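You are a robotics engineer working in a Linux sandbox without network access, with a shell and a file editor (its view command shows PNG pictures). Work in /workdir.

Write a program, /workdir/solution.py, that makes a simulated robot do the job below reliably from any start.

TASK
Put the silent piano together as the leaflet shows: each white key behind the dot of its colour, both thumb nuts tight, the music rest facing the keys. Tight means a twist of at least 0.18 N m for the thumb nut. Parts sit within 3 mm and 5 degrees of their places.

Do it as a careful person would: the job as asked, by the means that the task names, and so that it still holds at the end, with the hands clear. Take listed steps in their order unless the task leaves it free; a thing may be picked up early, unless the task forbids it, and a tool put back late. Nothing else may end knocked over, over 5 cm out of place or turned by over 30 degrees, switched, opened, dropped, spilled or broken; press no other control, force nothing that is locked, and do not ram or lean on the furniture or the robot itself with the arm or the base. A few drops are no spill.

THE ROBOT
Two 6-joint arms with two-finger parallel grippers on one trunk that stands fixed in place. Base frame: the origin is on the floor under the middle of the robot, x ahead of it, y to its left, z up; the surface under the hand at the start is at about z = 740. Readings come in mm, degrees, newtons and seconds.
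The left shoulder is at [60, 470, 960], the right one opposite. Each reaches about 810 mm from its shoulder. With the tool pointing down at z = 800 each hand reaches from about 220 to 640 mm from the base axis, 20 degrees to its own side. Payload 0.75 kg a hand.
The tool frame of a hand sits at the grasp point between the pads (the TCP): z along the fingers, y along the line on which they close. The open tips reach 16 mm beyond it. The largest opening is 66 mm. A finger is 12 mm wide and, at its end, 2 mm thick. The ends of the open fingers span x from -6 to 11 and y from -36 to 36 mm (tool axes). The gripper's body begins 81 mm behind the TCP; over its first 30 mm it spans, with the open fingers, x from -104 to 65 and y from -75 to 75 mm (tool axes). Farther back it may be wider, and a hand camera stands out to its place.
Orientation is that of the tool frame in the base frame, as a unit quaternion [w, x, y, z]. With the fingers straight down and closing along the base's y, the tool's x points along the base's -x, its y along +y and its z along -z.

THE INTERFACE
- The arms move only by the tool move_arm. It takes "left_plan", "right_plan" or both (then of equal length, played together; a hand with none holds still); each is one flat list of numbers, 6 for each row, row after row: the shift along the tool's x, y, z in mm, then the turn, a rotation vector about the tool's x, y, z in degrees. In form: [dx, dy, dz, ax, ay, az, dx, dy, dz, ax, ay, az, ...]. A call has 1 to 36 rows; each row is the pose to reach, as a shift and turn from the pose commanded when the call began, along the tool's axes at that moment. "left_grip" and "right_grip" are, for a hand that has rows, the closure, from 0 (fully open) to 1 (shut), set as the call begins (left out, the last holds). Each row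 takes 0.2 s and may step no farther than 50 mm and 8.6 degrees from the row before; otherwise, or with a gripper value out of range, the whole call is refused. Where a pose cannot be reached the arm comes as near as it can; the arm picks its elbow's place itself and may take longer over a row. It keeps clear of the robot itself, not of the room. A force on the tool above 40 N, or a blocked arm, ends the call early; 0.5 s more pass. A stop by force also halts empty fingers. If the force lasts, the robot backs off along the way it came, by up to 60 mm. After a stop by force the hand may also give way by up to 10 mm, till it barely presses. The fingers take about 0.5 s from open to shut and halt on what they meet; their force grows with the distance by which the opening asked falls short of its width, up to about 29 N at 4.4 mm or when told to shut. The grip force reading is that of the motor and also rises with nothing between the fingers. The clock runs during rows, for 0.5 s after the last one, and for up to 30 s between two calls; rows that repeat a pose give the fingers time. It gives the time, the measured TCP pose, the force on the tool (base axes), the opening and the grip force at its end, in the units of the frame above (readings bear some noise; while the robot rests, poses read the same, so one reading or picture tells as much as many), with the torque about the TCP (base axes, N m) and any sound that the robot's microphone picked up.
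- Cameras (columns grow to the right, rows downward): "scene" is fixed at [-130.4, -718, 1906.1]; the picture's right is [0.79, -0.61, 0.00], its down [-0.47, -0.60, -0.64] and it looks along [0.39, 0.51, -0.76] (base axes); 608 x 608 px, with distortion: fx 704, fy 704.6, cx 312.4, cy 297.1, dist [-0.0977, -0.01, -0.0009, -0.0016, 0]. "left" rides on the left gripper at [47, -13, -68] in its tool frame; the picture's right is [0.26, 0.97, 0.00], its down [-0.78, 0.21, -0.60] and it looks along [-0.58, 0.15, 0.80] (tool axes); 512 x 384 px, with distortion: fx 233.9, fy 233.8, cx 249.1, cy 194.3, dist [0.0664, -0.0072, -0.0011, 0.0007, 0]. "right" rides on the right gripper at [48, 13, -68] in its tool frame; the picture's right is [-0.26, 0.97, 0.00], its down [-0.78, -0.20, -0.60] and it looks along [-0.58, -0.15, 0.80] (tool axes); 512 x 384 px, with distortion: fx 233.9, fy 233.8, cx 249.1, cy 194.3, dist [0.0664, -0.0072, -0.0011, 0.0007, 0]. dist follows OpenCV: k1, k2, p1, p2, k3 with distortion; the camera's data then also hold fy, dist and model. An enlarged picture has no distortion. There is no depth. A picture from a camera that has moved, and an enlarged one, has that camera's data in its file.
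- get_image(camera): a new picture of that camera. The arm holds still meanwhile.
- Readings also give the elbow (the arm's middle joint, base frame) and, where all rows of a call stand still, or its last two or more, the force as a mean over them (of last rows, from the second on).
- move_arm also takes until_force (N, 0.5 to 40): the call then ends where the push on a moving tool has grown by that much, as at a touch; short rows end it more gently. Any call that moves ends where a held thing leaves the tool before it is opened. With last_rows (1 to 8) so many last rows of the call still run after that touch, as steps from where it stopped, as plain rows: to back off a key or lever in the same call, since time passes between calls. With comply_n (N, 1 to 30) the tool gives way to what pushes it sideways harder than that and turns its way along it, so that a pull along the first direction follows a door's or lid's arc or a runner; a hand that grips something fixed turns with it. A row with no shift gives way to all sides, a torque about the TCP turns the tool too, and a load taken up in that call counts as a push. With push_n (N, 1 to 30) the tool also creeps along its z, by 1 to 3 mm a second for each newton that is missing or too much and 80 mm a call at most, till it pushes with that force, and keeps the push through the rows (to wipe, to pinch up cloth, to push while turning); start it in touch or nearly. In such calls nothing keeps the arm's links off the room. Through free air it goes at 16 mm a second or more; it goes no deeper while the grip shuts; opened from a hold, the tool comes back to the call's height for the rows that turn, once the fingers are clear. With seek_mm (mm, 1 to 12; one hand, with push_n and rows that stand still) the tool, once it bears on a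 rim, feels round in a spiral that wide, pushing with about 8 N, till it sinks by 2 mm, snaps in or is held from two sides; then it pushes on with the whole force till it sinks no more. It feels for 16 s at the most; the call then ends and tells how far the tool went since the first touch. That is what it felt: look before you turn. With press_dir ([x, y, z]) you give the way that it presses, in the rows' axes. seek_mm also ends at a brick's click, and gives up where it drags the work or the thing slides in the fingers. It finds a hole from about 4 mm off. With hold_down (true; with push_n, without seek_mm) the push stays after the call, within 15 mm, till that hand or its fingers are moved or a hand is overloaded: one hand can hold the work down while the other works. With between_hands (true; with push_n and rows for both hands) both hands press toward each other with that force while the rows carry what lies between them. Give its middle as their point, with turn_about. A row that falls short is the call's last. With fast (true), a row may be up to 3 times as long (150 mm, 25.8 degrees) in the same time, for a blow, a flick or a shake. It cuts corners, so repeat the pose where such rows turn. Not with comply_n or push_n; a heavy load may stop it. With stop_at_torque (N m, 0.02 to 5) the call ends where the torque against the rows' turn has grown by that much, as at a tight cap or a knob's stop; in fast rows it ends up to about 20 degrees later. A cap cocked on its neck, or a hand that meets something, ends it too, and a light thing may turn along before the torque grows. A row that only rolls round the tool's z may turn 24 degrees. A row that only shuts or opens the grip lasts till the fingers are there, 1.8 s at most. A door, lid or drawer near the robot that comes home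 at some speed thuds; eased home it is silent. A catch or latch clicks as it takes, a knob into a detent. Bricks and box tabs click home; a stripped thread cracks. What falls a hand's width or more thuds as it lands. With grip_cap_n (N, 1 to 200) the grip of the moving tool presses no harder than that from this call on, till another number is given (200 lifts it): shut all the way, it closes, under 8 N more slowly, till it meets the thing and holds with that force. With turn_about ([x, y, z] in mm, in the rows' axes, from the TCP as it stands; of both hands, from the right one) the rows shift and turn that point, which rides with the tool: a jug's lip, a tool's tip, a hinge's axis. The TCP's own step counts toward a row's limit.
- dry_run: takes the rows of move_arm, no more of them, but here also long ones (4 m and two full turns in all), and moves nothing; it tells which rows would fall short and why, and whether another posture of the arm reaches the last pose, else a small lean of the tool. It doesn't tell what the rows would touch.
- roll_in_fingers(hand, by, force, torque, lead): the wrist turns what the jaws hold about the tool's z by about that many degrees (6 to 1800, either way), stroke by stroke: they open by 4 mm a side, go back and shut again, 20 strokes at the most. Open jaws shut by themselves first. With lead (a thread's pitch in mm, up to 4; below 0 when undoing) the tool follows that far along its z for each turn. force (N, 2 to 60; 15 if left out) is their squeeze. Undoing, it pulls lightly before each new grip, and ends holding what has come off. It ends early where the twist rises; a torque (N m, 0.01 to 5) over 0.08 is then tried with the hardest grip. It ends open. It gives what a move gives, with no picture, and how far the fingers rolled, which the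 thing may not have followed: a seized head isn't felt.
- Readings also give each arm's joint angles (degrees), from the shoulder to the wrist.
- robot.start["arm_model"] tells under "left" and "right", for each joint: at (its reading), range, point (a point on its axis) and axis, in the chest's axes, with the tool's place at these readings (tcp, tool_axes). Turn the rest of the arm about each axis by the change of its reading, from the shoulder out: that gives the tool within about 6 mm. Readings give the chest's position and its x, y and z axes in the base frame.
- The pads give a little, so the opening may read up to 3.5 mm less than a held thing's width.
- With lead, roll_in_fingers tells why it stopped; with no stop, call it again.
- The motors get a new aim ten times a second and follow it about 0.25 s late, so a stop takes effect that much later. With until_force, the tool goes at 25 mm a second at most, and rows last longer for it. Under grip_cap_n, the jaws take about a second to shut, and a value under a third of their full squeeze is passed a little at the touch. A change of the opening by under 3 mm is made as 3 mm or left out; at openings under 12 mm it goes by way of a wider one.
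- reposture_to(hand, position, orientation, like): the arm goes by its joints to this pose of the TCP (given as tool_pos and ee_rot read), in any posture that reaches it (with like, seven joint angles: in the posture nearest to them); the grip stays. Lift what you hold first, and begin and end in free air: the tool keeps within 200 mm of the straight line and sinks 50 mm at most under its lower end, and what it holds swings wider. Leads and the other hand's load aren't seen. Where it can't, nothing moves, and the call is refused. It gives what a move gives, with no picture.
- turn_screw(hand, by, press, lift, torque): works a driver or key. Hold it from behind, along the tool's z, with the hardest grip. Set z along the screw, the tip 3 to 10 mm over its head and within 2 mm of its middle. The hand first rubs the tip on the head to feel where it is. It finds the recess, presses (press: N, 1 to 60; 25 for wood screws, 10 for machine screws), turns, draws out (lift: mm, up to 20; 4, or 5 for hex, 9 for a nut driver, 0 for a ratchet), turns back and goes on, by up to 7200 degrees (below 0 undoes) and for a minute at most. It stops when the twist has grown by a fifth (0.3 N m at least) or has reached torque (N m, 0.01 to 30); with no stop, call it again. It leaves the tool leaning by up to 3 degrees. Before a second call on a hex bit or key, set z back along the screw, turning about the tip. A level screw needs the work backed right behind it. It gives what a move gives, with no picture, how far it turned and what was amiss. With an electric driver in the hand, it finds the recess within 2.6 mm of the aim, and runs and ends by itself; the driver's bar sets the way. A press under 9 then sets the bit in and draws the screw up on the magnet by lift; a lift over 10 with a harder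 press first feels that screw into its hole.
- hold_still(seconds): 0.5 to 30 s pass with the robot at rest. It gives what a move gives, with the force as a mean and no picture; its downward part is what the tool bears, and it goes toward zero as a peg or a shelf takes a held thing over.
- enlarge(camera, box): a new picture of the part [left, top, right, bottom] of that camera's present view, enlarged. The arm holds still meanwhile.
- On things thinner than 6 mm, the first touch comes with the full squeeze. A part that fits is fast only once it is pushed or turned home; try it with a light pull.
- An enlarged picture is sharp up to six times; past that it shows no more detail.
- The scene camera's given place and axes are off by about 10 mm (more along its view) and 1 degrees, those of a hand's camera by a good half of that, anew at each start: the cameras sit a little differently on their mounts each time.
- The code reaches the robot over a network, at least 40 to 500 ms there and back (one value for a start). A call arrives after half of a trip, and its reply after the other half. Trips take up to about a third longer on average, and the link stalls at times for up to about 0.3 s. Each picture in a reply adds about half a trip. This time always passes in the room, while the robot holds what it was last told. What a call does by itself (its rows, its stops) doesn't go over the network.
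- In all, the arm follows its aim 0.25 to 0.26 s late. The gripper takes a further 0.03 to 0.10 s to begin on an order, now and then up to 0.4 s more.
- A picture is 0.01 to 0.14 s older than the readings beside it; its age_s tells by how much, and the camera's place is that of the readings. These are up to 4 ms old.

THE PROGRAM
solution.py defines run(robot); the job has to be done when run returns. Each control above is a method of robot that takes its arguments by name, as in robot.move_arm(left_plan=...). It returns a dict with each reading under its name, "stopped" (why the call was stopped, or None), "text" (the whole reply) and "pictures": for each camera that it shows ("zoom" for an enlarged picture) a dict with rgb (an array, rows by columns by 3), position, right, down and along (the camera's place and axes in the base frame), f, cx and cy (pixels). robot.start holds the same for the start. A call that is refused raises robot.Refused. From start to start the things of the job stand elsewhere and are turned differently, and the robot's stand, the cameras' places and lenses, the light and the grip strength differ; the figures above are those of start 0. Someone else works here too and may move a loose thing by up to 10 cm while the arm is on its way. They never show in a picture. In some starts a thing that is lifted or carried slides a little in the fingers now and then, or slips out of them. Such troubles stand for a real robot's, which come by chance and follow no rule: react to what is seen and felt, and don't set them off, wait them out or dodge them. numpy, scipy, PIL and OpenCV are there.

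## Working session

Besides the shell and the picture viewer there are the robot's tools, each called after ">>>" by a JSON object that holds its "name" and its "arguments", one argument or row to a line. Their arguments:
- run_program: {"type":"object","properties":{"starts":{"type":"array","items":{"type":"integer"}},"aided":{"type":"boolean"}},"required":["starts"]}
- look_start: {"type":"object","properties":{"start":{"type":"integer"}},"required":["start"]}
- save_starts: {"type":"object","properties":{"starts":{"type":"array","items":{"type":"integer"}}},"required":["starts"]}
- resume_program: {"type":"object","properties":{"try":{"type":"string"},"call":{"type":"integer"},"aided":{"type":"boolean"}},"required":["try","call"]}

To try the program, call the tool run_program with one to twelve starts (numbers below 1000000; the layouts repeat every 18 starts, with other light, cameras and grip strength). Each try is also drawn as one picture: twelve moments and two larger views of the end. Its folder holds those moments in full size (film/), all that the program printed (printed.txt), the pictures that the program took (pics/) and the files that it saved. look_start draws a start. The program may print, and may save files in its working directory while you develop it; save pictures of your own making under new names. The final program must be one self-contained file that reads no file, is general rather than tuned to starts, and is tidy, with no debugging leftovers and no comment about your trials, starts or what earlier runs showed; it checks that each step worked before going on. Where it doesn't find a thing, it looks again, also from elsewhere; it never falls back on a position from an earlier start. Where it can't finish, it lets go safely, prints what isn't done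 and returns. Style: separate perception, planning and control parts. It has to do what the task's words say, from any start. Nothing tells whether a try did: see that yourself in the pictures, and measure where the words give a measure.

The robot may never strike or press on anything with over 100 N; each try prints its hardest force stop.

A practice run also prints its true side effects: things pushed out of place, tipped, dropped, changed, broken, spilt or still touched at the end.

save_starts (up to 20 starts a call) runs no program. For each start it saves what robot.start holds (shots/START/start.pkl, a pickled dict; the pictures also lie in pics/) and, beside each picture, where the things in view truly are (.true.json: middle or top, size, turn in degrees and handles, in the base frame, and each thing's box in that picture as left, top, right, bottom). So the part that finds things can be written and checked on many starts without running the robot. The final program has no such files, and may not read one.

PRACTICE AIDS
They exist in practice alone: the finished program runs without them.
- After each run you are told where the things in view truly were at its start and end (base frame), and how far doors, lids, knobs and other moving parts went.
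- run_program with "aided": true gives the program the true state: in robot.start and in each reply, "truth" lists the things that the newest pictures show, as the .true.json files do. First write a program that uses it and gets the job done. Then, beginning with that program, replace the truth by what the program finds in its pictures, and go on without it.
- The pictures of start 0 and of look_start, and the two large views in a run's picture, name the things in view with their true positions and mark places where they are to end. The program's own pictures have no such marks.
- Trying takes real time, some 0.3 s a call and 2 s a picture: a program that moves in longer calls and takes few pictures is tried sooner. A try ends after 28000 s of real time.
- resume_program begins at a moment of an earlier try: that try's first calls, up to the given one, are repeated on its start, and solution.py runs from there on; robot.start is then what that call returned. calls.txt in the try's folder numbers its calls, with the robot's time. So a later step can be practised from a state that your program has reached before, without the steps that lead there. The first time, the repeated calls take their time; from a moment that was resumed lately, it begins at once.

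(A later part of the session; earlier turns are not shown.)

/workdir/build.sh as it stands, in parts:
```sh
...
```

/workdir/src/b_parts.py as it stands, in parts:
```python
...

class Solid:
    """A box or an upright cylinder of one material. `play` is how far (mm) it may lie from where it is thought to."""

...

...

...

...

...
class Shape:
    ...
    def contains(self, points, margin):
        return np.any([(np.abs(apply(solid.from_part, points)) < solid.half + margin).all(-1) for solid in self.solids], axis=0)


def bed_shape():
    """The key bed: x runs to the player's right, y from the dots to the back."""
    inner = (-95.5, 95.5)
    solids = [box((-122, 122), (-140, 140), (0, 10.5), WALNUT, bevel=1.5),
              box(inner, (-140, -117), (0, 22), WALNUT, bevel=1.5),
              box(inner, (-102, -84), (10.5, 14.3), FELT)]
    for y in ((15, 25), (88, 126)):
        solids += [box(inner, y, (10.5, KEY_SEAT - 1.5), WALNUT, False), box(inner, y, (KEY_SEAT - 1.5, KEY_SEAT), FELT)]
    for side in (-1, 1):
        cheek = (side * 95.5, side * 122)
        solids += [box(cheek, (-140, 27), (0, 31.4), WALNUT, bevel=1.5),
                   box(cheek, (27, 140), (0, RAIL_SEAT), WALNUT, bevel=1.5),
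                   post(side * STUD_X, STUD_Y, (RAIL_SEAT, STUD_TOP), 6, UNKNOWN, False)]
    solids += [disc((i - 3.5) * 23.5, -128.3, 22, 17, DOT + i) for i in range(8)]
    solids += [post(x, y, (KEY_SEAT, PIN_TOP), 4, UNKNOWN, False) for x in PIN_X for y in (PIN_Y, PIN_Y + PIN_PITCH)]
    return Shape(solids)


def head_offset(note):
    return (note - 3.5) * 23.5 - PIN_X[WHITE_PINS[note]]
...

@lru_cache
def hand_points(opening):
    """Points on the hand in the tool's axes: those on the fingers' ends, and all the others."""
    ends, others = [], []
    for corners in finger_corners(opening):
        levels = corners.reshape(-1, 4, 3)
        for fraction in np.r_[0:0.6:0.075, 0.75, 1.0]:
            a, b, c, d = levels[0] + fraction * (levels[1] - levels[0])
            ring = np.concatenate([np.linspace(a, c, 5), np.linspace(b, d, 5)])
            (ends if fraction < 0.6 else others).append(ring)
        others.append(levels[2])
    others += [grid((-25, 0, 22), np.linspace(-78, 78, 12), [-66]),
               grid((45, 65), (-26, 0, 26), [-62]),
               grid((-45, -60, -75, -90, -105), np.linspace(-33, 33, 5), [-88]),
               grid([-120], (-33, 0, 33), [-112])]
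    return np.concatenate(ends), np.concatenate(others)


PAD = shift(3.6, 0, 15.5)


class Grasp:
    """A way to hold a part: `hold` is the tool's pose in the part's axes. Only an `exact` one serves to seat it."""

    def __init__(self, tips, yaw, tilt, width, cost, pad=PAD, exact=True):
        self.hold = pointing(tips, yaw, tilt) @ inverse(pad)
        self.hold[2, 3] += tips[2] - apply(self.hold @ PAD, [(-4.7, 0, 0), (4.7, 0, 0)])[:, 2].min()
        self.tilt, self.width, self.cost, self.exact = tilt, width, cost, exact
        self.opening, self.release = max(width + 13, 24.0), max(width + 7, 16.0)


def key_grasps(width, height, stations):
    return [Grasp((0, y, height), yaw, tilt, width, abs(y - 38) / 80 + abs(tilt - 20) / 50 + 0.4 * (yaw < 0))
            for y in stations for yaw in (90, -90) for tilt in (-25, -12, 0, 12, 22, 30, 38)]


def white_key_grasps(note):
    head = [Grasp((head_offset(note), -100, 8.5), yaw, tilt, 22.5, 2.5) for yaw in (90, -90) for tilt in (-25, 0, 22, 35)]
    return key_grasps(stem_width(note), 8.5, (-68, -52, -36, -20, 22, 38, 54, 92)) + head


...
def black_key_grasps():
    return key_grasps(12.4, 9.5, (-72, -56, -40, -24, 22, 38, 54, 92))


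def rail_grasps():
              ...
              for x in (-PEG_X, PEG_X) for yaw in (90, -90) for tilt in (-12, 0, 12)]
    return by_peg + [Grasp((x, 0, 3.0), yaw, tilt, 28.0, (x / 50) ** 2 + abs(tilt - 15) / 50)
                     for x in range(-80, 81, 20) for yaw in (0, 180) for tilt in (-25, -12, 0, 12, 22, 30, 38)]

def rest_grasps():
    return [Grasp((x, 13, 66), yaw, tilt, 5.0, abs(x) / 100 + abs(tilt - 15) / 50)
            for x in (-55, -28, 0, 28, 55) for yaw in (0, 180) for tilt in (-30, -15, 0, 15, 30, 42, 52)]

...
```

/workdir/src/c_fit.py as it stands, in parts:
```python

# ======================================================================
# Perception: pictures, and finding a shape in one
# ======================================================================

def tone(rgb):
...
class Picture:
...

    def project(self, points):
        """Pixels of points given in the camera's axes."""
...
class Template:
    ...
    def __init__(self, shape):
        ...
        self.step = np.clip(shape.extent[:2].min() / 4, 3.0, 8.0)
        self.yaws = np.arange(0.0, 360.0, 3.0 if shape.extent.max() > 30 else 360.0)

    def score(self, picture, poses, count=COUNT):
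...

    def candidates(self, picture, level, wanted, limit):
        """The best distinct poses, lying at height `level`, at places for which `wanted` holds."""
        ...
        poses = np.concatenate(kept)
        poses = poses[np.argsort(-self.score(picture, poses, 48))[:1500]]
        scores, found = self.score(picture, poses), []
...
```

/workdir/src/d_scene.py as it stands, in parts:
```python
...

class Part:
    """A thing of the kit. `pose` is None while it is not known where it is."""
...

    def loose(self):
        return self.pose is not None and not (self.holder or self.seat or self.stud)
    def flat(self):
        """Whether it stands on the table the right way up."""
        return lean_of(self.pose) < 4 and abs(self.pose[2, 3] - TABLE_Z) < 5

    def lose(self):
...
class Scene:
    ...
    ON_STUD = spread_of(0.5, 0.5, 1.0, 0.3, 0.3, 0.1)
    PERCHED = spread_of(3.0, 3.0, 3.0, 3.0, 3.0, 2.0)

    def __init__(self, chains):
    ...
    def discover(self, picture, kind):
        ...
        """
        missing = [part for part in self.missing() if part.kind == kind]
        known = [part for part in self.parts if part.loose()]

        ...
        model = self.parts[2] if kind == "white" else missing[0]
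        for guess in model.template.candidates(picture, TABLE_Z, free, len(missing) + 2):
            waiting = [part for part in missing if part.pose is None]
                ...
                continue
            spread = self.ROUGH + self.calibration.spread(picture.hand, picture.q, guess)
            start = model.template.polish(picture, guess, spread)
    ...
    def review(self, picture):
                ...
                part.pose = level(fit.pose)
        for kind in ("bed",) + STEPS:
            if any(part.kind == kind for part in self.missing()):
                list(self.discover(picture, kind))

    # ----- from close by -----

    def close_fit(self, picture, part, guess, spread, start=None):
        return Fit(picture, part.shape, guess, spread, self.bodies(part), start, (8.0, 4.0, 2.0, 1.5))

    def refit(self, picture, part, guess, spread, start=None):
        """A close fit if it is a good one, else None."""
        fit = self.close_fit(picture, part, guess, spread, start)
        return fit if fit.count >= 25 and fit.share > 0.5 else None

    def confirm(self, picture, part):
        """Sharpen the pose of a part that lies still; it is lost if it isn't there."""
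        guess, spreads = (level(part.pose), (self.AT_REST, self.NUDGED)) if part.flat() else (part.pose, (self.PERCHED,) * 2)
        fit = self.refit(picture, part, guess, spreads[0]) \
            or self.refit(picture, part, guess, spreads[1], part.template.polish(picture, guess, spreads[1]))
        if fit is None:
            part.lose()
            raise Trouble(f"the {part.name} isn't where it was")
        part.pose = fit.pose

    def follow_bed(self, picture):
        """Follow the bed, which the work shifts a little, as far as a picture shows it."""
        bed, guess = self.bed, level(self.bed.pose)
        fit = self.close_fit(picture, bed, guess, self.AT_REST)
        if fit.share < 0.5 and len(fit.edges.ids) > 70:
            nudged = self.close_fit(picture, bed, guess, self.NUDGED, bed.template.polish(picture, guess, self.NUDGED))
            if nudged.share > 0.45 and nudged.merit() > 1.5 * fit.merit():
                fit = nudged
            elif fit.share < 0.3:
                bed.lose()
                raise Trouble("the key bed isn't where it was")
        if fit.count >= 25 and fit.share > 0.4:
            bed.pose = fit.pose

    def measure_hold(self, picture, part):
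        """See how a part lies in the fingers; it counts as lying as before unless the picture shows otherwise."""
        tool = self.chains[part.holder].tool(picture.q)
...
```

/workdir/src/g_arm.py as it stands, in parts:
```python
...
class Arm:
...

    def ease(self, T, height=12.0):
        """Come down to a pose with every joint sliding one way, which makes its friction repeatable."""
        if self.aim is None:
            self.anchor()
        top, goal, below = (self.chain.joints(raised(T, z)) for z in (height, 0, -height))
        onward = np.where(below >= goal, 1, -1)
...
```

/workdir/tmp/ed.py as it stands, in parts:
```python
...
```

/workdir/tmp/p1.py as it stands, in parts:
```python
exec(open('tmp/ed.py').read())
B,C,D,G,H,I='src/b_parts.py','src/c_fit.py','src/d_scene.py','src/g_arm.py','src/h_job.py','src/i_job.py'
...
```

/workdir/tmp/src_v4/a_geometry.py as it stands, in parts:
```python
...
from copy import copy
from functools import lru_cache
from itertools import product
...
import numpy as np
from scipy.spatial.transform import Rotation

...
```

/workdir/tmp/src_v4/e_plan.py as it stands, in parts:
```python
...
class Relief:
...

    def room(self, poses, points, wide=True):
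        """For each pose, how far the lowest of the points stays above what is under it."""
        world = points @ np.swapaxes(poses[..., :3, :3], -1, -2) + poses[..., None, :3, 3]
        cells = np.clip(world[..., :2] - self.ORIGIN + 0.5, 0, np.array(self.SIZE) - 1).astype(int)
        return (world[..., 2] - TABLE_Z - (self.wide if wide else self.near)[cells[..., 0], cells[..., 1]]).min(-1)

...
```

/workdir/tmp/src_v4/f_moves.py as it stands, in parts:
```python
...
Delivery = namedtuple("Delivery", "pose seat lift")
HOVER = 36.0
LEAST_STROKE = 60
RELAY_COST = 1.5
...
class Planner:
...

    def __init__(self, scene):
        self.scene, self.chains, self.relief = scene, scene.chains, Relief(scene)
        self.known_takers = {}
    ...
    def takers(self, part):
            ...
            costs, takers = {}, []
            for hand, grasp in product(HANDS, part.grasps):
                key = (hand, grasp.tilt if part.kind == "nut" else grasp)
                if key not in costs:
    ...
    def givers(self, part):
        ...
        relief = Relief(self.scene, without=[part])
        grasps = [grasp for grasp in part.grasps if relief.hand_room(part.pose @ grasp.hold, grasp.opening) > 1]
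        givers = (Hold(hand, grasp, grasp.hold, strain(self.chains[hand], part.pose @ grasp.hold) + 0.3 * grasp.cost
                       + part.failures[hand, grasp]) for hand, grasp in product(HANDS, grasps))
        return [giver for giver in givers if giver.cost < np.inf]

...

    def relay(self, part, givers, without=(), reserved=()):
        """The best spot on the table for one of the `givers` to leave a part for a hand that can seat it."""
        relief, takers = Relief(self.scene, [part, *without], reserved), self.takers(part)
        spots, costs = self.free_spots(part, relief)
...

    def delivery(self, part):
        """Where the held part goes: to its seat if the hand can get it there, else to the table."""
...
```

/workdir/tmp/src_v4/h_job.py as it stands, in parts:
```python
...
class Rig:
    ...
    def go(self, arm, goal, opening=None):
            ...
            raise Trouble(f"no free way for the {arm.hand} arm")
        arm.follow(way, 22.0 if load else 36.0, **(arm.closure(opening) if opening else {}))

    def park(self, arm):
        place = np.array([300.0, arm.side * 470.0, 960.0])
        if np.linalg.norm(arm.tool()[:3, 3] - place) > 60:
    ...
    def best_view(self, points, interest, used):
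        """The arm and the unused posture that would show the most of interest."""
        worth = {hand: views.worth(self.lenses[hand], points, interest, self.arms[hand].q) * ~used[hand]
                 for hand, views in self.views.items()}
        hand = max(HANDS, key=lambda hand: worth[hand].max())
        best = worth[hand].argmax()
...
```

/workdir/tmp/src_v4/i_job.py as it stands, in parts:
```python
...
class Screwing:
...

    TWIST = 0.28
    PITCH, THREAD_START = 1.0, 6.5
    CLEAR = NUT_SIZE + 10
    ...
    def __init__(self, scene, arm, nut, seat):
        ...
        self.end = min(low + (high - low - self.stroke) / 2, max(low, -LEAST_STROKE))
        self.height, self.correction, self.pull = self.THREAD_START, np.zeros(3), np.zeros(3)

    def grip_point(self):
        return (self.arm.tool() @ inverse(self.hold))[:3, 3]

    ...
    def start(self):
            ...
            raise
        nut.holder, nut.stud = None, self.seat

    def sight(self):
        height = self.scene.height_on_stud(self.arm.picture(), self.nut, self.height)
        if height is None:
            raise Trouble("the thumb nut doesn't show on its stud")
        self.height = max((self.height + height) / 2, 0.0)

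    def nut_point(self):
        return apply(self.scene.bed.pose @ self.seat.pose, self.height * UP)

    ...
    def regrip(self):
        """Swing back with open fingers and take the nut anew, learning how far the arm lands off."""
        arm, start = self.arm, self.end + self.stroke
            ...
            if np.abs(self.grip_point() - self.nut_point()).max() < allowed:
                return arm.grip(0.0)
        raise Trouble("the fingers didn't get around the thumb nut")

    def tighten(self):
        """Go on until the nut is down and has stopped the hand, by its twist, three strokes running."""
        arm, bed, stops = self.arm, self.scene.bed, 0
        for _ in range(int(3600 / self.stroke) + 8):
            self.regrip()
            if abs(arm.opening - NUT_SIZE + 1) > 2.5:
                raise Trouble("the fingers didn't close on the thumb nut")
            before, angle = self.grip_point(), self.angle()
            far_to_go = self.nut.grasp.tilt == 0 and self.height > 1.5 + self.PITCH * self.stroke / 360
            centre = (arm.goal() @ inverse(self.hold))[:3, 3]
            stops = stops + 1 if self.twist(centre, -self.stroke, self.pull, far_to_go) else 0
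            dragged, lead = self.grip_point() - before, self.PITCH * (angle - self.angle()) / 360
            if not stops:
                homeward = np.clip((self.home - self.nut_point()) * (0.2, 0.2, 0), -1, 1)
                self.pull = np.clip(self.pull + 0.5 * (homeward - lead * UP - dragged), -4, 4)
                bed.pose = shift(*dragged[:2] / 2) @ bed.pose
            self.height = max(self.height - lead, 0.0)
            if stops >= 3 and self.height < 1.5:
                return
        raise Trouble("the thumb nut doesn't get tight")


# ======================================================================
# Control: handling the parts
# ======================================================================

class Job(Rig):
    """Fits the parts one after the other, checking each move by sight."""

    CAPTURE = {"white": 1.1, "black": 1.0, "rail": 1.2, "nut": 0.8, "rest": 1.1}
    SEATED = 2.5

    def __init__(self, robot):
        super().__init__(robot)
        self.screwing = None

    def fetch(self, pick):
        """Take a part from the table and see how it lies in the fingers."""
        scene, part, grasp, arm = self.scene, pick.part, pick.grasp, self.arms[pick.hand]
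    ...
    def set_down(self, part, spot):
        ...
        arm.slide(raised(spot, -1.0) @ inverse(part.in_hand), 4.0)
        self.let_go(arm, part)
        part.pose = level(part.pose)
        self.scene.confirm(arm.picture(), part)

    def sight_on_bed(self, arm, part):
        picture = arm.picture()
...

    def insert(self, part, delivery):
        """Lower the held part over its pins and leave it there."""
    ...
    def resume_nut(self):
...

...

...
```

```bash
cd /workdir; cat > tmp/p2.py <<'EOF'
exec(open('tmp/ed.py').read())
A,B,C,D,E,F,G,H,I=['src/%s.py'%n for n in 'a_geometry b_parts c_fit d_scene e_plan f_moves g_arm h_job i_job'.split()]
sub(A,"from functools import lru_cache","from functools import cached_property, lru_cache")
sub(A,"from scipy.spatial.transform","from scipy.spatial import ConvexHull\nfrom scipy.spatial.transform")

# ---------------- parts
sub(B,"""for solid in self.solids], axis=0)

""","""for solid in self.solids], axis=0)

    def moved(self, T):
        return Shape([solid.moved(T, solid.play) for solid in self.solids])

    def lies(self):
        \"\"\"The poses in which the shape can rest on a flat top, upright first, in axes that
        have their origin under its centre and their x along it.\"\"\"
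        centre = np.average([solid.frame[:3, 3] for solid in self.solids], 0, [solid.half.prod() for solid in self.solids])
        faces = ConvexHull(np.concatenate([solid.corners() for solid in self.solids])).equations
        depths, along, lies = -faces @ np.r_[centre, 1], np.eye(3)[self.extent[:2].argmax()], {}
        for roll in range(0, 360, 45):
            up = Rotation.from_rotvec(np.radians(roll) * along).apply(UP)
            for _ in range(6):
                face = np.argmin(faces[:, :3] @ up / depths)
                up = -faces[face, :3]
            across = unit(np.cross(up, along))
            rotation = np.array([np.cross(across, up), across, up])
            lies.setdefault(tuple(np.round(3 * up)), pose(depths[face] * UP - rotation @ centre, rotation))
        return list(lies.values())

""")
span(B,"class Grasp:","def key_grasps",'''@lru_cache
def hand_bulk():
    """Points all through the room that a hand takes up with its wrist."""
    return np.concatenate([*hand_points(40), *carriage_corners(40),
                           grid(np.linspace(-104, 65, 9), np.linspace(-75, 75, 8), np.linspace(-85, -205, 7))])


def hands_apart(first, second):
    """Whether two hands at these tool poses keep clear of each other."""
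    distances, _ = KDTree(hand_bulk()).query(apply(inverse(first) @ second, hand_bulk()), distance_upper_bound=26)
    return np.isinf(distances).all()


class Grasp:
    """A way to hold a part: `hold` is the tool's pose in the part's axes. Only an `exact` one serves to seat it.

    The tips' place and the angles are given in `frame`, whose z points out of the face that the hand comes from.
    """

    def __init__(self, tips, yaw, tilt, width, cost, pad=PAD, exact=True, frame=shift()):
        hold = pointing(tips, yaw, tilt) @ inverse(pad)
        hold[2, 3] += tips[2] - apply(hold @ PAD, [(-4.7, 0, 0), (4.7, 0, 0)])[:, 2].min()
        self.hold, self.outward = frame @ hold, frame[:3, 2]
        self.quarter_turns = round(lean_of(frame) / 90)
        self.tilt, self.width, self.cost, self.exact = tilt, width, cost, exact
        self.opening, self.release = max(width + 13, 24.0), max(width + 7, 16.0)

    def tool(self, T, back=0.0):
        """The tool's pose for a part at T, drawn back from it by so much."""
        return T @ pose(back * self.outward) @ self.hold


def rescue_grasps(middle, width, height, sides=(0, 90, 180, 270)):
    """Holds from all sides on a fallen part, at a cross-section whose `middle` has x along the part."""
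    grasps = []
    for side in sides:
        across, deep = (height, width) if side % 180 else (width, height)
        grasps += [Grasp((0, 0, deep / 2 - bite), yaw, tilt, across, 2 * (bite < 6) + abs(tilt - 10) / 50, exact=False,
                         frame=middle @ turn("x", side))
                   for bite in (min(deep - 4, 12), 5.5) for yaw in (0, 180) for tilt in (-25, 0, 18, 33)]
    return grasps


def key_rescues(sections):
    return [grasp for y, width, height in sections
            for grasp in rescue_grasps(shift(0, y, height / 2) @ turn("z", 90), width, height)]


''')
sub(A,"import ConvexHull","import ConvexHull, KDTree")
sub(B,"""(-68, -52, -36, -20, 22, 38, 54, 92)) + head
""","""(-68, -52, -36, -20, 22, 38, 54, 92)) + head \\
        + key_rescues([(y, stem_width(note), KEY_HEIGHT) for y in (-65, -35, 20, 50, 90)])
""")
sub(B,"""(-72, -56, -40, -24, 22, 38, 54, 92))
""","""(-72, -56, -40, -24, 22, 38, 54, 92)) \\
        + key_rescues([(y, 12.4, 26.0 if y < 0 else KEY_HEIGHT) for y in (-62, -28, 22, 55, 92)])
""")
sub(B,"""    return by_peg + [Grasp(""","""    fallen = [grasp for x in (-88, -25, 25, 88) for grasp in rescue_grasps(shift(x, 0, RAIL_HEIGHT / 2), 28.0, RAIL_HEIGHT)]
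    return by_peg + fallen + [Grasp(""")
sub(B,"""def rest_grasps():
    return [Grasp(""","""def rest_grasps():
    by_ledge = [grasp for x in (-62, -30, 30, 62) for grasp in rescue_grasps(shift(x, 2, 5), 28.0, 10.0, [90])]
    return by_ledge + [Grasp(""")

# ---------------- pictures
sub(C,"""    def project(self, points):""","""    def news(self, bodies):
        \"\"\"A copy in which what known bodies explain counts for little, and in which they count as table.\"\"\"
        pixels = grid(np.arange(0.5, self.height, 2), np.arange(0.5, self.width, 2))[:, ::-1]
        expected = np.uint8(cast(bodies, self.pose[:3, 3], self.rays(pixels))[1]).reshape(self.height // 2, -1)
        expected = expected.repeat(2, 0).repeat(2, 1)
        news = copy(self)
        news._odds = odds = self.odds().copy()
        odds[TABLE] = np.take_along_axis(odds, np.minimum(expected, BRASS)[None], 0)[0] * (expected <= BRASS)
        for material in range(IVORY, BRASS + 1):
            known = cv2.dilate(np.uint8(expected == material), np.ones((3, 3), np.uint8)) > 0
            odds[material, known] = np.minimum(odds[material, known], 0.25)
        return news

    def project(self, points):""")
sub(C,"""        self.yaws = np.arange(0.0, 360.0, 3.0 if shape.extent.max() > 30 else 360.0)
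""","""        self.turns = np.stack([turn("z", yaw) for yaw in range(0, 360, 3 if shape.extent.max() > 30 else 30)])
""")
span(C,"    def candidates(self","        poses = poses[np.argsort(-self.score(picture, poses, 48))",'''    def on_table(self, picture, wanted):
        """Batches of all poses on the table, at places for which `wanted` holds and that show the right colours."""
        xs, ys = np.arange(170, 860, self.step), np.arange(-760, 760, self.step)
        places = grid(xs, ys, [TABLE_Z])
        odds = picture.odds()[(slice(None), *picture.cells(picture.pixels_of(places + 14 * UP)))]
        likely, near = np.ones(len(places), bool), np.ones((int(40 / self.step) | 1,) * 2, np.uint8)
        for kind in self.around_origin:
            likely &= cv2.dilate((odds[kind] > 0.3).reshape(len(xs), len(ys)).astype(np.uint8), near).ravel() > 0
        places = places[likely][wanted(places[likely])]
        for start in range(0, len(places), 100):
            yield (self.turns + pose(places[start:start + 100])[:, None] - np.eye(4)).reshape(-1, 4, 4)

    def candidates(self, picture, batches, limit):
        """The best distinct poses among some batches of them."""
        poses = np.concatenate([np.zeros((0, 4, 4))] + [batch[self.score(picture, batch, 15) > 0.1] for batch in batches])
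''')

# ---------------- scene
span(D,"class Part:","    def loose(self):",'''Lie = namedtuple("Lie", "pose shape template")


class Part:
    """A thing of the kit. `pose` is None while it is not known where it is."""

    def __init__(self, name, kind, shape, grasps=(), note=None):
        self.name, self.kind, self.note, self.shape, self.template = name, kind, note, shape, Template(shape)
        self.grasps = [grasp for grasp in grasps if not shape.contains(apply(grasp.hold, hand_points(grasp.opening)[1]), 4).any()]
        self.failures, self.relays, self.misses = Counter(), 0, 0
        self.pose = self.last_pose = self.landmark = None
        self.holder = self.grasp = self.in_hand = self.seat = self.stud = None

    @cached_property
    def lies(self):
        """The ways in which the part may come to rest after a fall."""
        poses = self.shape.lies()[:1 if self.kind == "nut" else None]
        return [Lie(T, shape, Template(shape)) for T, shape in zip(poses, map(self.shape.moved, poses))]

''')
sub(D,"""        return lean_of(self.pose) < 4 and abs(self.pose[2, 3] - TABLE_Z) < 5
""","""        return stands_flat(self.pose)
""")
sub(B,"""class Solid:""","""def stands_flat(T):
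    return lean_of(T) < 4 and abs(T[2, 3] - TABLE_Z) < 5


class Solid:""")
sub(D,"""    PERCHED = spread_of(3.0, 3.0, 3.0, 3.0, 3.0, 2.0)
""","""    PERCHED = spread_of(3.0, 3.0, 5.0, 8.0, 3.0, 2.0)
    FALLEN = spread_of(4.0, 3.0, 0.7, 1.0, 0.5, 2.0)
""")
sub(D,"""        missing = [part for part in self.missing() if part.kind == kind]
        known""","""        missing = [part for part in self.missing() if part.kind == kind]
        known""")
sub(D,"model.template.candidates(picture, TABLE_Z, free, len(missing) + 2):","model.template.candidates(picture, model.template.on_table(picture, free), len(missing) + 2):")
sub(D,"spread = self.ROUGH + self.calibration.spread(picture.hand, picture.q, guess)","spread = self.ROUGH * (4 if kind == \"bed\" else 1) + self.calibration.spread(picture.hand, picture.q, guess)")
span(D,"""        for kind in ("bed",) + STEPS:""","    def close_fit(",'''        for kind in ("bed",) + STEPS:
            for part in [part for part in self.missing() if part.kind == kind]:
                if part.pose is None and (kind == "bed" or part.last_pose is None):
                    list(self.discover(picture, kind))
                elif part.pose is None and self.bed.pose is not None:
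                    self.find_again(picture, part)

    def find_again(self, picture, part):
        """Look for a lost part, which may lie any way up: on the table, on other things or on its pins."""
        news, relief, guesses = picture.news(self.bodies()), Relief(self, without=[part]), []

        def near(places):
            return np.linalg.norm(places - picture.pose[:3, 3], axis=1) < 620

        for lie in part.lies:
            last = part.last_pose @ inverse(lie.pose)
            for batches, spread in ((lie.template.on_table(news, near), self.FALLEN), (relief.draped(lie.shape, last), self.PERCHED)):
                guesses += [(lie, T, spread) for T in lie.template.candidates(news, batches, 2)]
        fits = [self.fit_lying(picture, news, part, *guess) for guess in guesses]
        for seat in self.open_seats(part):
            guess = seat.nearest(self.bed.pose, part.last_pose)
            if gap(guess, part.last_pose)[0] < 60:
                fits += [self.close_fit(picture, part, raised(guess, share * seat.depth), self.ON_PINS) for share in (0, 0.4, 0.8)]
        fit = max((fit for fit in fits if self.plausible(picture, news, part, fit)), key=Fit.merit, default=None)
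        if fit is not None and fit.share > 0.65 and part.template.support(picture, fit.pose)[0].min() > 0.5:
            part.pose = fit.pose
        elif fit is not None:
            self.hints.append((fit.count, part, fit.pose))

    def fit_lying(self, picture, news, part, lie, T, spread):
        """Fit a part that lies in a certain way, with that way's axes within `spread` of T."""
        start, to_part = lie.template.polish(news, T, spread), adjoint(inverse(lie.pose))
        return self.close_fit(picture, part, T @ lie.pose, to_part @ spread @ to_part.T, start @ lie.pose)

    def plausible(self, picture, news, part, fit):
        """Whether a fit shows a lost part rather than something known."""
        lie = part.nearest_lie(fit.pose)
        T = fit.pose @ inverse(lie.pose)
        inside = apply(T, lie.template.points[lie.template.materials != TABLE] - 5 * UP)
        overlap = max(shape.contains(apply(inverse(at), inside), 0).mean() for shape, at in self.bodies())
        dotted = part.kind == "white" and lie is part.lies[0]
        return fit.pinned and fit.count > 30 and fit.share > 0.45 and overlap < 0.3 and lie.template.support(news, T)[1] > 0.3 \\
            and not (dotted and dot_colour(picture, fit.pose) not in (None, part.note))

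    def pinned_seat(self, part):
        """The seat whose pins a loose part has in its holes, if there is one."""
        for seat in self.open_seats(part):
            offsets = seat.offsets(self.bed.pose, part.pose)
            if np.abs(offsets[:, :2]).max() < 2 and offsets[:, 2].max() < seat.depth - 4 and lean_of(part.pose) < 15:
                return seat
        return None

    # ----- from close by -----

''')
sub(D,"""    def loose(self):""","""    def nearest_lie(self, T):
        return max(self.lies, key=lambda lie: lie.pose[2, :3] @ T[2, :3])

    def loose(self):""")
span(D,"    def confirm(","    def follow_bed(",'''    def confirm(self, picture, part):
        """Sharpen the pose of a part that lies still; it is lost if it isn't there."""
        fit = self.refit(picture, part, level(part.pose), self.AT_REST) if part.flat() else None
        if fit is None or fit.share < 0.85:
            present = part.nearest_lie(part.pose)
            T = part.pose @ inverse(present.pose)
            guesses = [(lie, level(T), self.NUDGED) for lie in part.lies if T[2, 3] < TABLE_Z + 12] + [(present, T, self.PERCHED)]
            for guess in guesses:
                other = self.fit_lying(picture, picture, part, *guess)
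                if other.share > 0.55 and other.merit() > (1.1 * fit.merit() if fit else 20):
                    fit = other
        if fit is None:
            part.lose()
            raise Trouble(f"the {part.name} isn't where it was")
        part.pose = fit.pose

    def sight_offered(self, picture, part):
        """Sharpen the pose of a part in one hand as the other hand's camera sees it."""
        lie = part.nearest_lie(pose(rotation=orthonormal(picture.pose[:3, :3] * (1, -1, -1)).T) @ part.pose)
        fits = [self.refit(picture, part, part.pose, self.OFFERED),
                self.fit_lying(picture, picture, part, lie, part.pose @ inverse(lie.pose), self.OFFERED)]
        fit = max(filter(None, fits), key=Fit.merit)
        if fit.count >= 25 and fit.share > 0.5:
            part.pose = fit.pose

''')
sub(D,"""    FALLEN =""","""    OFFERED = spread_of(3.0, 3.0, 3.0, 1.5, 1.5, 1.5)
    FALLEN =""")

# ---------------- planning
sub(E,"""    def room(self, poses""","""    def cells(self, points):
        cells = np.clip(points[..., :2] - self.ORIGIN + 0.5, 0, np.array(self.SIZE) - 1).astype(int)
        return cells[..., 0], cells[..., 1]

    def draped(self, shape, near):
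        \"\"\"Batches of poses, around `near`, of a shape that rests on other things like a rod along its x.\"\"\"
        places = grid(*[np.arange(-135.0, 136, 3)] * 2)
        places = places[np.linalg.norm(places, axis=1) < 136] + near[:2, 3]
        rear, front = (np.linspace(0, end, 10)[1:] for end in (shape.low[0], shape.high[0]))
        for yaw in np.radians(yaw_of(near) + np.arange(-75, 76, 3)):
            along, across = np.array([[np.cos(yaw), np.sin(yaw), 0], [-np.sin(yaw), np.cos(yaw), 0]])
            behind, ahead = (self.wide[self.cells(places[:, None] + side[:, None] * along[:2])] for side in (rear, front))
            slopes = (ahead[:, None] - behind[..., None]) / (front - rear[:, None])
            heights = (behind[..., None] - slopes * rear[:, None]).reshape(len(places), -1)
            rows = np.nonzero((heights.max(1) > 1) & (heights.max(1) < 90))[0]
            chords = heights[rows].argmax(1)
            x = unit(along + slopes.reshape(len(places), -1)[rows, chords, None] * UP)
            yield pose(np.c_[places[rows], TABLE_Z + heights[rows, chords]], np.stack([x, across + 0 * x, np.cross(x, across)], -1))

    def room(self, poses""")
sub(E,"""        cells = np.clip(world[..., :2] - self.ORIGIN + 0.5, 0, np.array(self.SIZE) - 1).astype(int)
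        return (world[..., 2] - TABLE_Z - (self.wide if wide else self.near)[cells[..., 0], cells[..., 1]]).min(-1)""",
"""        return (world[..., 2] - TABLE_Z - (self.wide if wide else self.near)[self.cells(world)]).min(-1)""")
sub(F,"""HOVER = 36.0
""","""Exchange = namedtuple("Exchange", "pose hand grasp cost")
HOVER = 36.0
STANDOFF = 110.0
""")
sub(F,"""    def __init__(self, scene):
        self.scene, self.chains""","""    MEETINGS = np.stack([shift(x, y, TABLE_Z + z) @ turn("z", yaw) @ turn("x", roll) for x, y, z, yaw, roll
                         in grid((290, 340, 390, 440), (-110, 0, 110), (100, 140, 180), (-20, 0, 20, 160, 180, 200), range(0, 360, 15))])

    def __init__(self, scene):
        self.scene, self.chains""")
sub(F,"""            for hand, grasp in product(HANDS, part.grasps):
                key""","""            for hand, grasp in product(HANDS, [grasp for grasp in part.grasps if grasp.exact]):
                key""")
span(F,"        grasps = [grasp for grasp in part.grasps if relief.hand_room(part.pose @ grasp.hold","        return [giver for giver in givers if",'''        facing = {grasp: part.pose[2, :3] @ grasp.outward for grasp in part.grasps if part.flat() <= (not grasp.rescue)}
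        grasps = [grasp for grasp in facing if facing[grasp] > 0.6 and relief.hand_room(grasp.tool(part.pose), grasp.opening) > 1]
        givers = (Hold(hand, grasp, grasp.hold, strain(self.chains[hand], grasp.tool(part.pose)) + 0.3 * grasp.cost
                       + 4 * (1 - facing[grasp]) + part.failures[hand, grasp]) for hand, grasp in product(HANDS, grasps))
''')
sub(F,"if part.flat() <= (not grasp.rescue)}","if not (grasp.rescue and part.flat())}")
sub(B,"pad=PAD, exact=True, frame=shift()):","pad=PAD, exact=True, frame=None):")
sub(B,"""        self.hold, self.outward = frame @ hold, frame[:3, 2]
        self.quarter_turns = round(lean_of(frame) / 90)
""","""        self.rescue, frame = frame is not None, shift() if frame is None else frame
        self.hold, self.outward, self.quarter_turns = frame @ hold, frame[:3, 2], round(lean_of(frame) / 90)
""")
sub(F,"def relay(self, part, givers, without=(), reserved=()):","def relay(self, part, givers, without=(), reserved=(), takers=None):")
sub(F,"reserved), self.takers(part)","reserved), takers or self.takers(part)")
span(F,"    def delivery(self, part):",None,'''    def rescue(self, part):
        """The best way to take up a part that has fallen over or onto something."""
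        best = Pick(part, None, None, np.inf, None)
        for giver in sorted(self.givers(part), key=lambda giver: giver.cost + giver.grasp.quarter_turns)[:12]:
            cost = giver.cost + (self.exchange(part, giver).cost if giver.grasp.quarter_turns else 0.5 * giver.grasp.exact)
            if cost < best.cost:
                best = Pick(part, giver.hand, giver.grasp, cost, None)
        if best.hand is None:
            raise Trouble(f"no hand can take up the fallen {part.name}")
        return best

    def exchange(self, part, giver):
        """Where and how the other hand can take a part over, from a face that is nearer to its top."""
        hand, best = HANDS[1 - HANDS.index(giver.hand)], Exchange(None, None, None, np.inf)
        poses = self.MEETINGS @ part.lies[0].pose
        costs = (poses[:, 2, 3] - TABLE_Z) / 200

        def effort(hand, grasp, hold):
            chain, tools = self.chains[hand], poses @ hold
            drawn_back = poses @ pose(STANDOFF * grasp.outward) @ hold
            outboard = np.sign(chain.shoulder[1]) * (poses[:, 1, :3] @ grasp.outward)
            able = (outboard > 0.4) & (chain.slack(chain.joints(drawn_back)) > 3)
            able[able] = self.relief.room(tools[able], hand_bulk()) > 20
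            return np.where(able, strain(chain, tools), np.inf)

        costs = costs + effort(giver.hand, giver.grasp, giver.hold)
        costs[self.relief.room(poses, underside(part.shape)) < 30] = np.inf
        poses, costs = poses[costs < np.inf], costs[costs < np.inf]
        prices = {grasp: grasp.cost + 3 * grasp.quarter_turns + part.failures[hand, grasp] for grasp in part.grasps
                  if grasp.quarter_turns < giver.grasp.quarter_turns and (grasp.rescue or part.kind == "rest")}
        for grasp in sorted(prices, key=prices.get) if len(poses) else ():
            if prices[grasp] + costs.min() < best.cost and hands_apart(giver.hold, grasp.hold):
                totals = costs + prices[grasp] + effort(hand, grasp, grasp.hold)
                if totals.min() < best.cost:
                    best = Exchange(poses[totals.argmin()], hand, grasp, totals.min())
        return best

    def delivery(self, part, due):
        """Where the held part goes: to its seat if that is `due` and the hand can get it there, else to the table."""
        hold = Hold(part.holder, part.grasp, inverse(part.in_hand), 0.0)
        cost, delivery = self.seating(part, *hold[:3], margin=0.0)
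        if due and cost < np.inf and part.misses < TRIES_PER_HOLD:
            return delivery
        spot = self.relay(part, [hold]).spot
        if spot is None and not stands_flat(part.last_pose):
            spot = self.relay(part, [hold], takers=[hold]).spot
        return Delivery(part.last_pose if spot is None else spot, None, 0.0)
''')

# ---------------- control
sub(G,'''    def ease(self, T, height=12.0):
        """Come down to a pose''','''    def ease(self, T, height=12.0, up=UP):
        """Come down to a pose''')
sub(G,"self.chain.joints(raised(T, z)) for z in","self.chain.joints(pose(z * up) @ T) for z in")
sub(H,"""        arm.follow(way, 22.0 if load else 36.0, **(arm.closure(opening) if opening else {}))
""","""        arm.follow(way, 22.0 if load else 36.0, **(arm.closure(opening) if opening else {}))
        if load:
            load.pose = arm.tool() @ load.in_hand
""")
sub(H,"""        worth = {hand: views.worth(self.lenses[hand], points, interest, self.arms[hand].q) * ~used[hand]
                 for hand, views in self.views.items()}
        hand = max(HANDS, key""","""        held = self.scene.held()
        worth = {hand: views.worth(self.lenses[hand], points, interest, self.arms[hand].q) * ~used[hand]
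                 for hand, views in self.views.items() if not (held and held.holder == hand)}
        hand = max(worth, key""")
sub(H,"The arm and the unused posture","The free arm and the unused posture")

sub(I,"    TWIST = 0.28\n","    TWIST, TIGHT = 0.28, 0.22\n")
span(I,"    def sight(self):","    def nut_point(",'''    def sight(self):
        """Correct the nut's height on the stud by a picture; tells whether that showed it."""
        height = self.scene.height_on_stud(self.arm.picture(), self.nut, self.height)
        if height is not None:
            self.height = max((self.height + height) / 2, 0.0)
        return height is not None

''')
sub(I,"Swing back with open fingers and take the nut anew, learning","Swing back with open fingers and bring them around the nut anew, learning")
span(I,"""                return arm.grip(0.0)""","""

# ======================================================================
# Control: handling the parts""",'''                return
        raise Trouble("the fingers didn't get around the thumb nut")

    def squeeze(self):
        self.arm.grip(0.0)
        if abs(self.arm.opening - NUT_SIZE + 1) > 2.5:
            raise Trouble("the fingers didn't close on the thumb nut")

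    def turn_on(self):
        """One stroke, steered so that it doesn't drag the bed. Tells whether the nut's twist stopped it."""
        self.regrip()
        self.squeeze()
        before, angle = self.grip_point(), self.angle()
        far_to_go = self.nut.grasp.tilt == 0 and self.height > 1.5 + self.PITCH * self.stroke / 360
        stopped = self.twist((self.arm.goal() @ inverse(self.hold))[:3, 3], -self.stroke, self.pull, far_to_go)
        dragged, lead = self.grip_point() - before, self.PITCH * (angle - self.angle()) / 360
        if not stopped:
            homeward = np.clip((self.home - self.nut_point()) * (0.2, 0.2, 0), -1, 1)
            self.pull = np.clip(self.pull + 0.5 * (homeward - lead * UP - dragged), -3, 3)
            self.scene.bed.pose = shift(*dragged[:2] / 2) @ self.scene.bed.pose
        self.height = max(self.height - lead, 0.0)
        return stopped

    def feel(self):
        """The torque about the upright after each of a few small steps."""
        centre, torques = (self.arm.goal() @ inverse(self.hold))[:3, 3], []
        for _ in range(int(min(self.stroke, 42) // 6)):
            self.swing(centre, -6, np.zeros(3), fast=False)
            torques.append(self.arm.moment[2])
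        return np.array(torques)

    def twist_taken(self):
        """The twist that the nut takes: what small steps need with it, beyond what they need with open fingers."""
        if self.idle_torques is None:
            self.regrip()
            self.idle_torques = self.feel()
        self.regrip()
        self.squeeze()
        return (self.feel() - self.idle_torques).max()

    def tighten(self):
        """Go on until the nut is down and takes the wanted twist, or has had the fingers slip round it for two turns."""
        unchecked = slipped = 0
        for _ in range(int(4200 / self.stroke)):
            stopped = self.turn_on()
            unchecked += self.stroke * (self.height < 0.8)
            if self.height < 1.5 and (stopped or unchecked >= 240):
                slipped += max(unchecked, 120) * (self.height < 0.5)
                if self.twist_taken() > self.TIGHT or slipped > 900:
                    return
                unchecked = 0
        raise Trouble("the thumb nut doesn't get tight")
''')
sub(I,"""np.zeros(3), np.zeros(3)

    def grip_point""","""np.zeros(3), np.zeros(3)
        self.idle_torques = None

    def grip_point""")
sub(I,"        self.screwing = None\n","        self.screwing = self.last_arm = None\n")
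span(I,"    def fetch(self, pick):","    def sight_on_bed(",'''    def close_on(self, arm, part, grasp):
        """Bring the open fingers beside a part and shut them on it."""
        tool, outward, correction = grasp.tool(part.pose), part.pose[:3, :3] @ grasp.outward, np.zeros(3)
        for height, allowed in ((25.0, 2.2), (14.0, 2.8), (14.0, 4.5)):
            arm.ease(pose(correction) @ tool, height, outward)
            miss = (arm.tool() - tool)[:3, 3]
            if np.linalg.norm(miss) < allowed and abs(miss @ outward) < 3.3:
                break
            correction -= np.clip(0.4 * miss, -1.5, 1.5)
        else:
            raise Trouble(f"the fingers didn't get beside the {part.name}")
        arm.grip(0.0)
        if not -4.5 < arm.opening - grasp.width < 2.5:
            arm.grip(grasp.opening)
            raise Trouble(f"the fingers didn't close on the {part.name}")
        across_pads = to_vector(inverse(arm.tool()) @ tool) * (1, 0, 1, 0, 1, 0)
        part.holder, part.grasp, part.in_hand, part.misses = arm.hand, grasp, from_vector(across_pads) @ inverse(grasp.hold), 0
        part.failures[arm.hand, grasp] -= 1
        self.last_arm = arm

    def fetch(self, pick):
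        """Take a part from where it lies and see how it sits in the fingers."""
        scene, part, grasp, arm = self.scene, pick.part, pick.grasp, self.arms[pick.hand]
        planned = part.pose
        part.failures[arm.hand, grasp] += 1
        self.travel(arm, arm.chain.joints(grasp.tool(planned, HOVER)), grasp.opening)
        scene.confirm(arm.picture(), part)
        if max(gap(planned, part.pose)) > 6:
            part.failures[arm.hand, grasp] -= 0.8
            raise Trouble(f"the {part.name} has moved")
        part.last_pose = part.pose
        self.close_on(arm, part, grasp)
        arm.rise(16.0 if part.flat() else HOVER)
        scene.measure_hold(arm.picture(), part)

    def hand_over(self, part):
        """Pass a part that is held by a side or its bottom to the other hand, a step toward turning it upright."""
        scene, giver, held = self.scene, self.arms[part.holder], part.grasp
        plan = Planner(scene).exchange(part, Hold(giver.hand, held, inverse(part.in_hand), 0.0))
        if plan.pose is None or part.misses >= TRIES_PER_HOLD:
            part.misses += 1
            return self.set_down(part, part.last_pose)
        taker, grasp = self.arms[plan.hand], plan.grasp
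        part.misses += 1
        part.failures[taker.hand, grasp] += 1
        self.travel(giver, giver.chain.joints(plan.pose @ inverse(part.in_hand)))
        scene.measure_hold(giver.picture(), part)
        way_out = pose(STANDOFF * part.pose[:3, :3] @ held.outward) @ giver.goal()
        self.go(taker, taker.chain.joints(grasp.tool(part.pose, STANDOFF)), grasp.opening + 14)
        try:
            taker.slide(grasp.tool(part.pose, HOVER + 10))
            scene.sight_offered(taker.picture(), part)
            self.close_on(taker, part, grasp)
        except Trouble:
            taker.grip(grasp.opening + 14)
            taker.slide(grasp.tool(part.pose, STANDOFF))
            raise
        giver.grip(held.opening + 10)
        giver.slide(way_out)
        self.park(giver)
        scene.measure_hold(taker.picture(), part)

    def let_go(self, arm, part):
        part.pose, part.holder = arm.tool() @ part.in_hand, None
        arm.grip(part.grasp.release)
        arm.rise(HOVER)

    def set_down(self, part, spot):
        arm = self.arms[part.holder]
        part.failures[arm.hand, part.grasp] += part.misses
        part.relays += 1
        self.travel(arm, arm.chain.joints(raised(spot, 14.0) @ inverse(part.in_hand)))
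        arm.slide(raised(spot, -1.0) @ inverse(part.in_hand), 4.0)
        self.let_go(arm, part)
        part.pose = level(part.pose) if stands_flat(spot) else part.pose
        self.scene.confirm(arm.picture(), part)

''')
span(I,"        arm.rise(delivery.lift - seat.depth - 4, 3.5)","        self.let_go(arm, part)\n        self.settle",'''        self.lower(arm, part, delivery)
''')
sub(I,"    def insert(self, part, delivery):",'''    def lower(self, arm, part, delivery):
        """Take a part down over its pins. If it lands on them, rub it about lightly until the holes find them."""
        scene, seat = self.scene, delivery.seat
        bottom = raised(arm.goal(), delivery.lift - seat.depth - 4)
        for rubs in range(3):
            arm.slide(bottom, 3.5)
            scene.measure_hold(arm.picture(), part)
            offsets = seat.offsets(scene.bed.pose, part.pose)
            aside = np.abs(offsets[:, :2]).max()
            if offsets[:, 2].max() < seat.depth - 4 and aside < 5:
                return
            if aside > 3.5 or rubs == 2:
                raise Trouble(f"the {part.name} didn't go over its pins")
            goal = seat.nearest(scene.bed.pose, part.pose)
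            bottom = pose(-0.5 * goal[:3, :2] @ offsets[:, :2].mean(0)) @ raised(goal, delivery.lift) @ inverse(part.in_hand)
            centre = raised(bottom, seat.depth - 6 - delivery.lift)
            arm.slide(centre, 3.5)
            arm.sweep([shift(2 * np.cos(angle), 2 * np.sin(angle)) @ centre for angle in np.linspace(0, 2 * np.pi, 11)] + [centre])

    def insert(self, part, delivery):''')
span(I,"        if scene.height_on_stud(screwing.arm.picture()","            nut.stud = None","""        if not screwing.sight() and screwing.height > screwing.THREAD_START - 1:
""")
span(I,"    def step(self, parts):","    def recover(self):",'''    def take_up(self, parts):
        """With empty hands: see to a fallen part or a half-turned nut, else fetch the next part."""
        scene = self.scene
        stray = next((part for part in scene.parts if part.loose() and not part.flat()), None)
        seat = stray in parts and stray.kind != "nut" and stray.misses <= TRIES_PER_HOLD and scene.pinned_seat(stray)
        if seat:
            stray.misses += 2
            self.settle(self.last_arm, stray, seat)
        elif stray:
            self.fetch(Planner(scene).rescue(stray))
        elif any(part.stud for part in parts):
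            self.resume_nut()
        else:
            pick = Planner(scene).next_pick([part for part in parts if part.pose is not None])
            self.fetch(pick)
            if pick.spot is not None:
                self.set_down(pick.part, pick.spot)

    def deliver(self, part, due):
        """Get rid of the held part: to the other hand, to the table or, if that is `due`, to its seat."""
        if part.grasp.quarter_turns:
            return self.hand_over(part)
        delivery = Planner(self.scene).delivery(part, due)
        if delivery.seat is None:
            self.set_down(part, delivery.pose)
        else:
            self.insert(part, delivery)

    def step(self, parts):
        """One move toward seating one of the parts."""
        scene = self.scene
        for wanted in ([scene.bed], parts):
            if all(part.pose is None for part in wanted):
                self.search()
            if all(part.pose is None for part in wanted):
                raise Trouble(f"the {wanted[0].name} is not to be seen")
        if scene.held() is None:
            self.take_up(parts)
        while scene.held() is not None:
            self.deliver(scene.held(), scene.held() in parts)

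''')
span(I,"""        part = self.scene.held()
        if part is not None:
            with suppress(Trouble):
                self.set_down(part, level(part.last_pose))""","        for arm in sorted(","""        for _ in range(3):
            if self.scene.held() is not None:
                with suppress(Trouble):
                    self.scene.bed.pose = self.scene.bed.last_pose if self.scene.bed.pose is None else self.scene.bed.pose
                    self.deliver(self.scene.held(), due=False)
""")
EOF
python3 tmp/p2.py && ./build.sh && cat > tmp/f1.py <<'EOF'
exec(open('/workdir/dev/lib.py').read())
t=time.time(); sc=Scene({}); print(time.time()-t)
for p in sc.parts[1:10]+sc.parts[14:]:
    print(p.name,len(p.grasps),[ (np.round(l.pose[2,:3],2).tolist(),sorted(set(l.template.materials.tolist())),l.template.around_origin) for l in p.lies])
EOF
python3 tmp/f1.py | cut -c1-330
```

```text
1.4028277397155762
red key 440 [([0.0, 0.0, 1.0], [0, 1, 2], [0, 1, 2]), ([1.0, -0.0, 0.0], [0, 1, 2], [0, 1, 2]), ([0.0, 0.0, -1.0], [0, 1, 2], [0, 1, 2]), ([-1.0, -0.05, 0.0], [0, 1, 2], [0, 1, 2])]
orange key 440 [([0.0, 0.0, 1.0], [0, 1, 2], [0, 1, 2]), ([1.0, -0.02, 0.0], [0, 1, 2], [0, 1, 2]), ([0.0, 0.0, -1.0], [0, 1, 2], [0, 1, 2]), ([-1.0, -0.02, 0.0], [0, 1, 2], [0, 1, 2])]
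yellow key 440 [([0.0, 0.0, 1.0], [0, 1, 2], [0, 1, 2]), ([1.0, -0.05, -0.0], [0, 1, 2], [0, 1, 2]), ([-0.0, -0.0, -1.0], [0, 1, 2], [0, 1, 2]), ([-1.0, -0.0, 0.0], [0, 1, 2], [0, 1, 2])]
green key 440 [([-0.0, -0.0, 1.0], [0, 1, 2], [0, 1, 2]), ([1.0, -0.0, -0.0], [0, 1, 2], [0, 1, 2]), ([0.0, 0.0, -1.0], [0, 1, 2], [0, 1, 2]), ([-1.0, -0.05, 0.0], [0, 1, 2], [0, 1, 2])]
teal key 440 [([0.0, 0.0, 1.0], [0, 1, 2], [0, 1]), ([1.0, -0.02, 0.0], [0, 1, 2], [0, 1, 2]), ([0.0, 0.0, -1.0], [0, 1, 2], [0, 1, 2]), ([-1.0, -0.03, 0.0], [0, 1, 2], [0, 1, 2])]
blue key 440 [([0.0, 0.0, 1.0], [0, 1, 2], [0, 1]), ([1.0, -0.03, -0.0], [0, 1, 2], [0, 1, 2]), ([-0.0, -0.0, -1.0], [0, 1, 2], [0, 1, 2]), ([-1.0, -0.02, 0.0], [0, 1, 2], [0, 1, 2])]
purple key 440 [([0.0, 0.0, 1.0], [0, 1, 2], [0, 1, 2]), ([1.0, -0.05, 0.0], [0, 1, 2], [0, 1, 2]), ([-0.0, -0.0, -1.0], [0, 1, 2], [0, 1, 2]), ([-1.0, -0.0, -0.0], [0, 1, 2], [0, 1, 2])]
pink key 440 [([-0.0, -0.0, 1.0], [0, 1, 2], [0, 1, 2]), ([1.0, 0.0, 0.0], [0, 1, 2], [0, 1, 2]), ([-0.0, -0.0, -1.0], [0, 1, 2], [0, 1, 2]), ([-1.0, -0.0, 0.0], [0, 1, 2], [0, 1, 2])]
black key 431 [([0.0, 0.0, 1.0], [0, 2, 3], [0, 2, 3]), ([1.0, -0.0, 0.0], [0, 2, 3], [0, 2, 3]), ([0.0, -0.09, -1.0], [0, 2, 3], [0, 2, 3]), ([-1.0, -0.0, -0.0], [0, 2, 3], [0, 2, 3])]
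key rail 394 [([0.0, 0.0, 1.0], [0, 4], [0, 4]), ([-0.0, -1.0, 0.0], [0, 4], [0, 4]), ([0.0, -0.66, -0.75], [0, 4], [0, 4]), ([-0.0, -0.0, -1.0], [0, 4], [0, 4]), ([-0.0, 0.66, -0.75], [0, 4], [0, 4]), ([-0.0, 1.0, -0.0], [0, 4], [0, 4])]
thumb nut 84 [([0.0, 0.0, 1.0], [0, 6], [0, 6])]
thumb nut 84 [([0.0, 0.0, 1.0], [0, 6], [0, 6])]
music rest 132 [([0.0, 0.0, 1.0], [0, 2], [0, 2]), ([0.0, -1.0, -0.01], [0, 2], [2]), ([-0.0, 0.96, -0.29], [0, 2], [2])]
```

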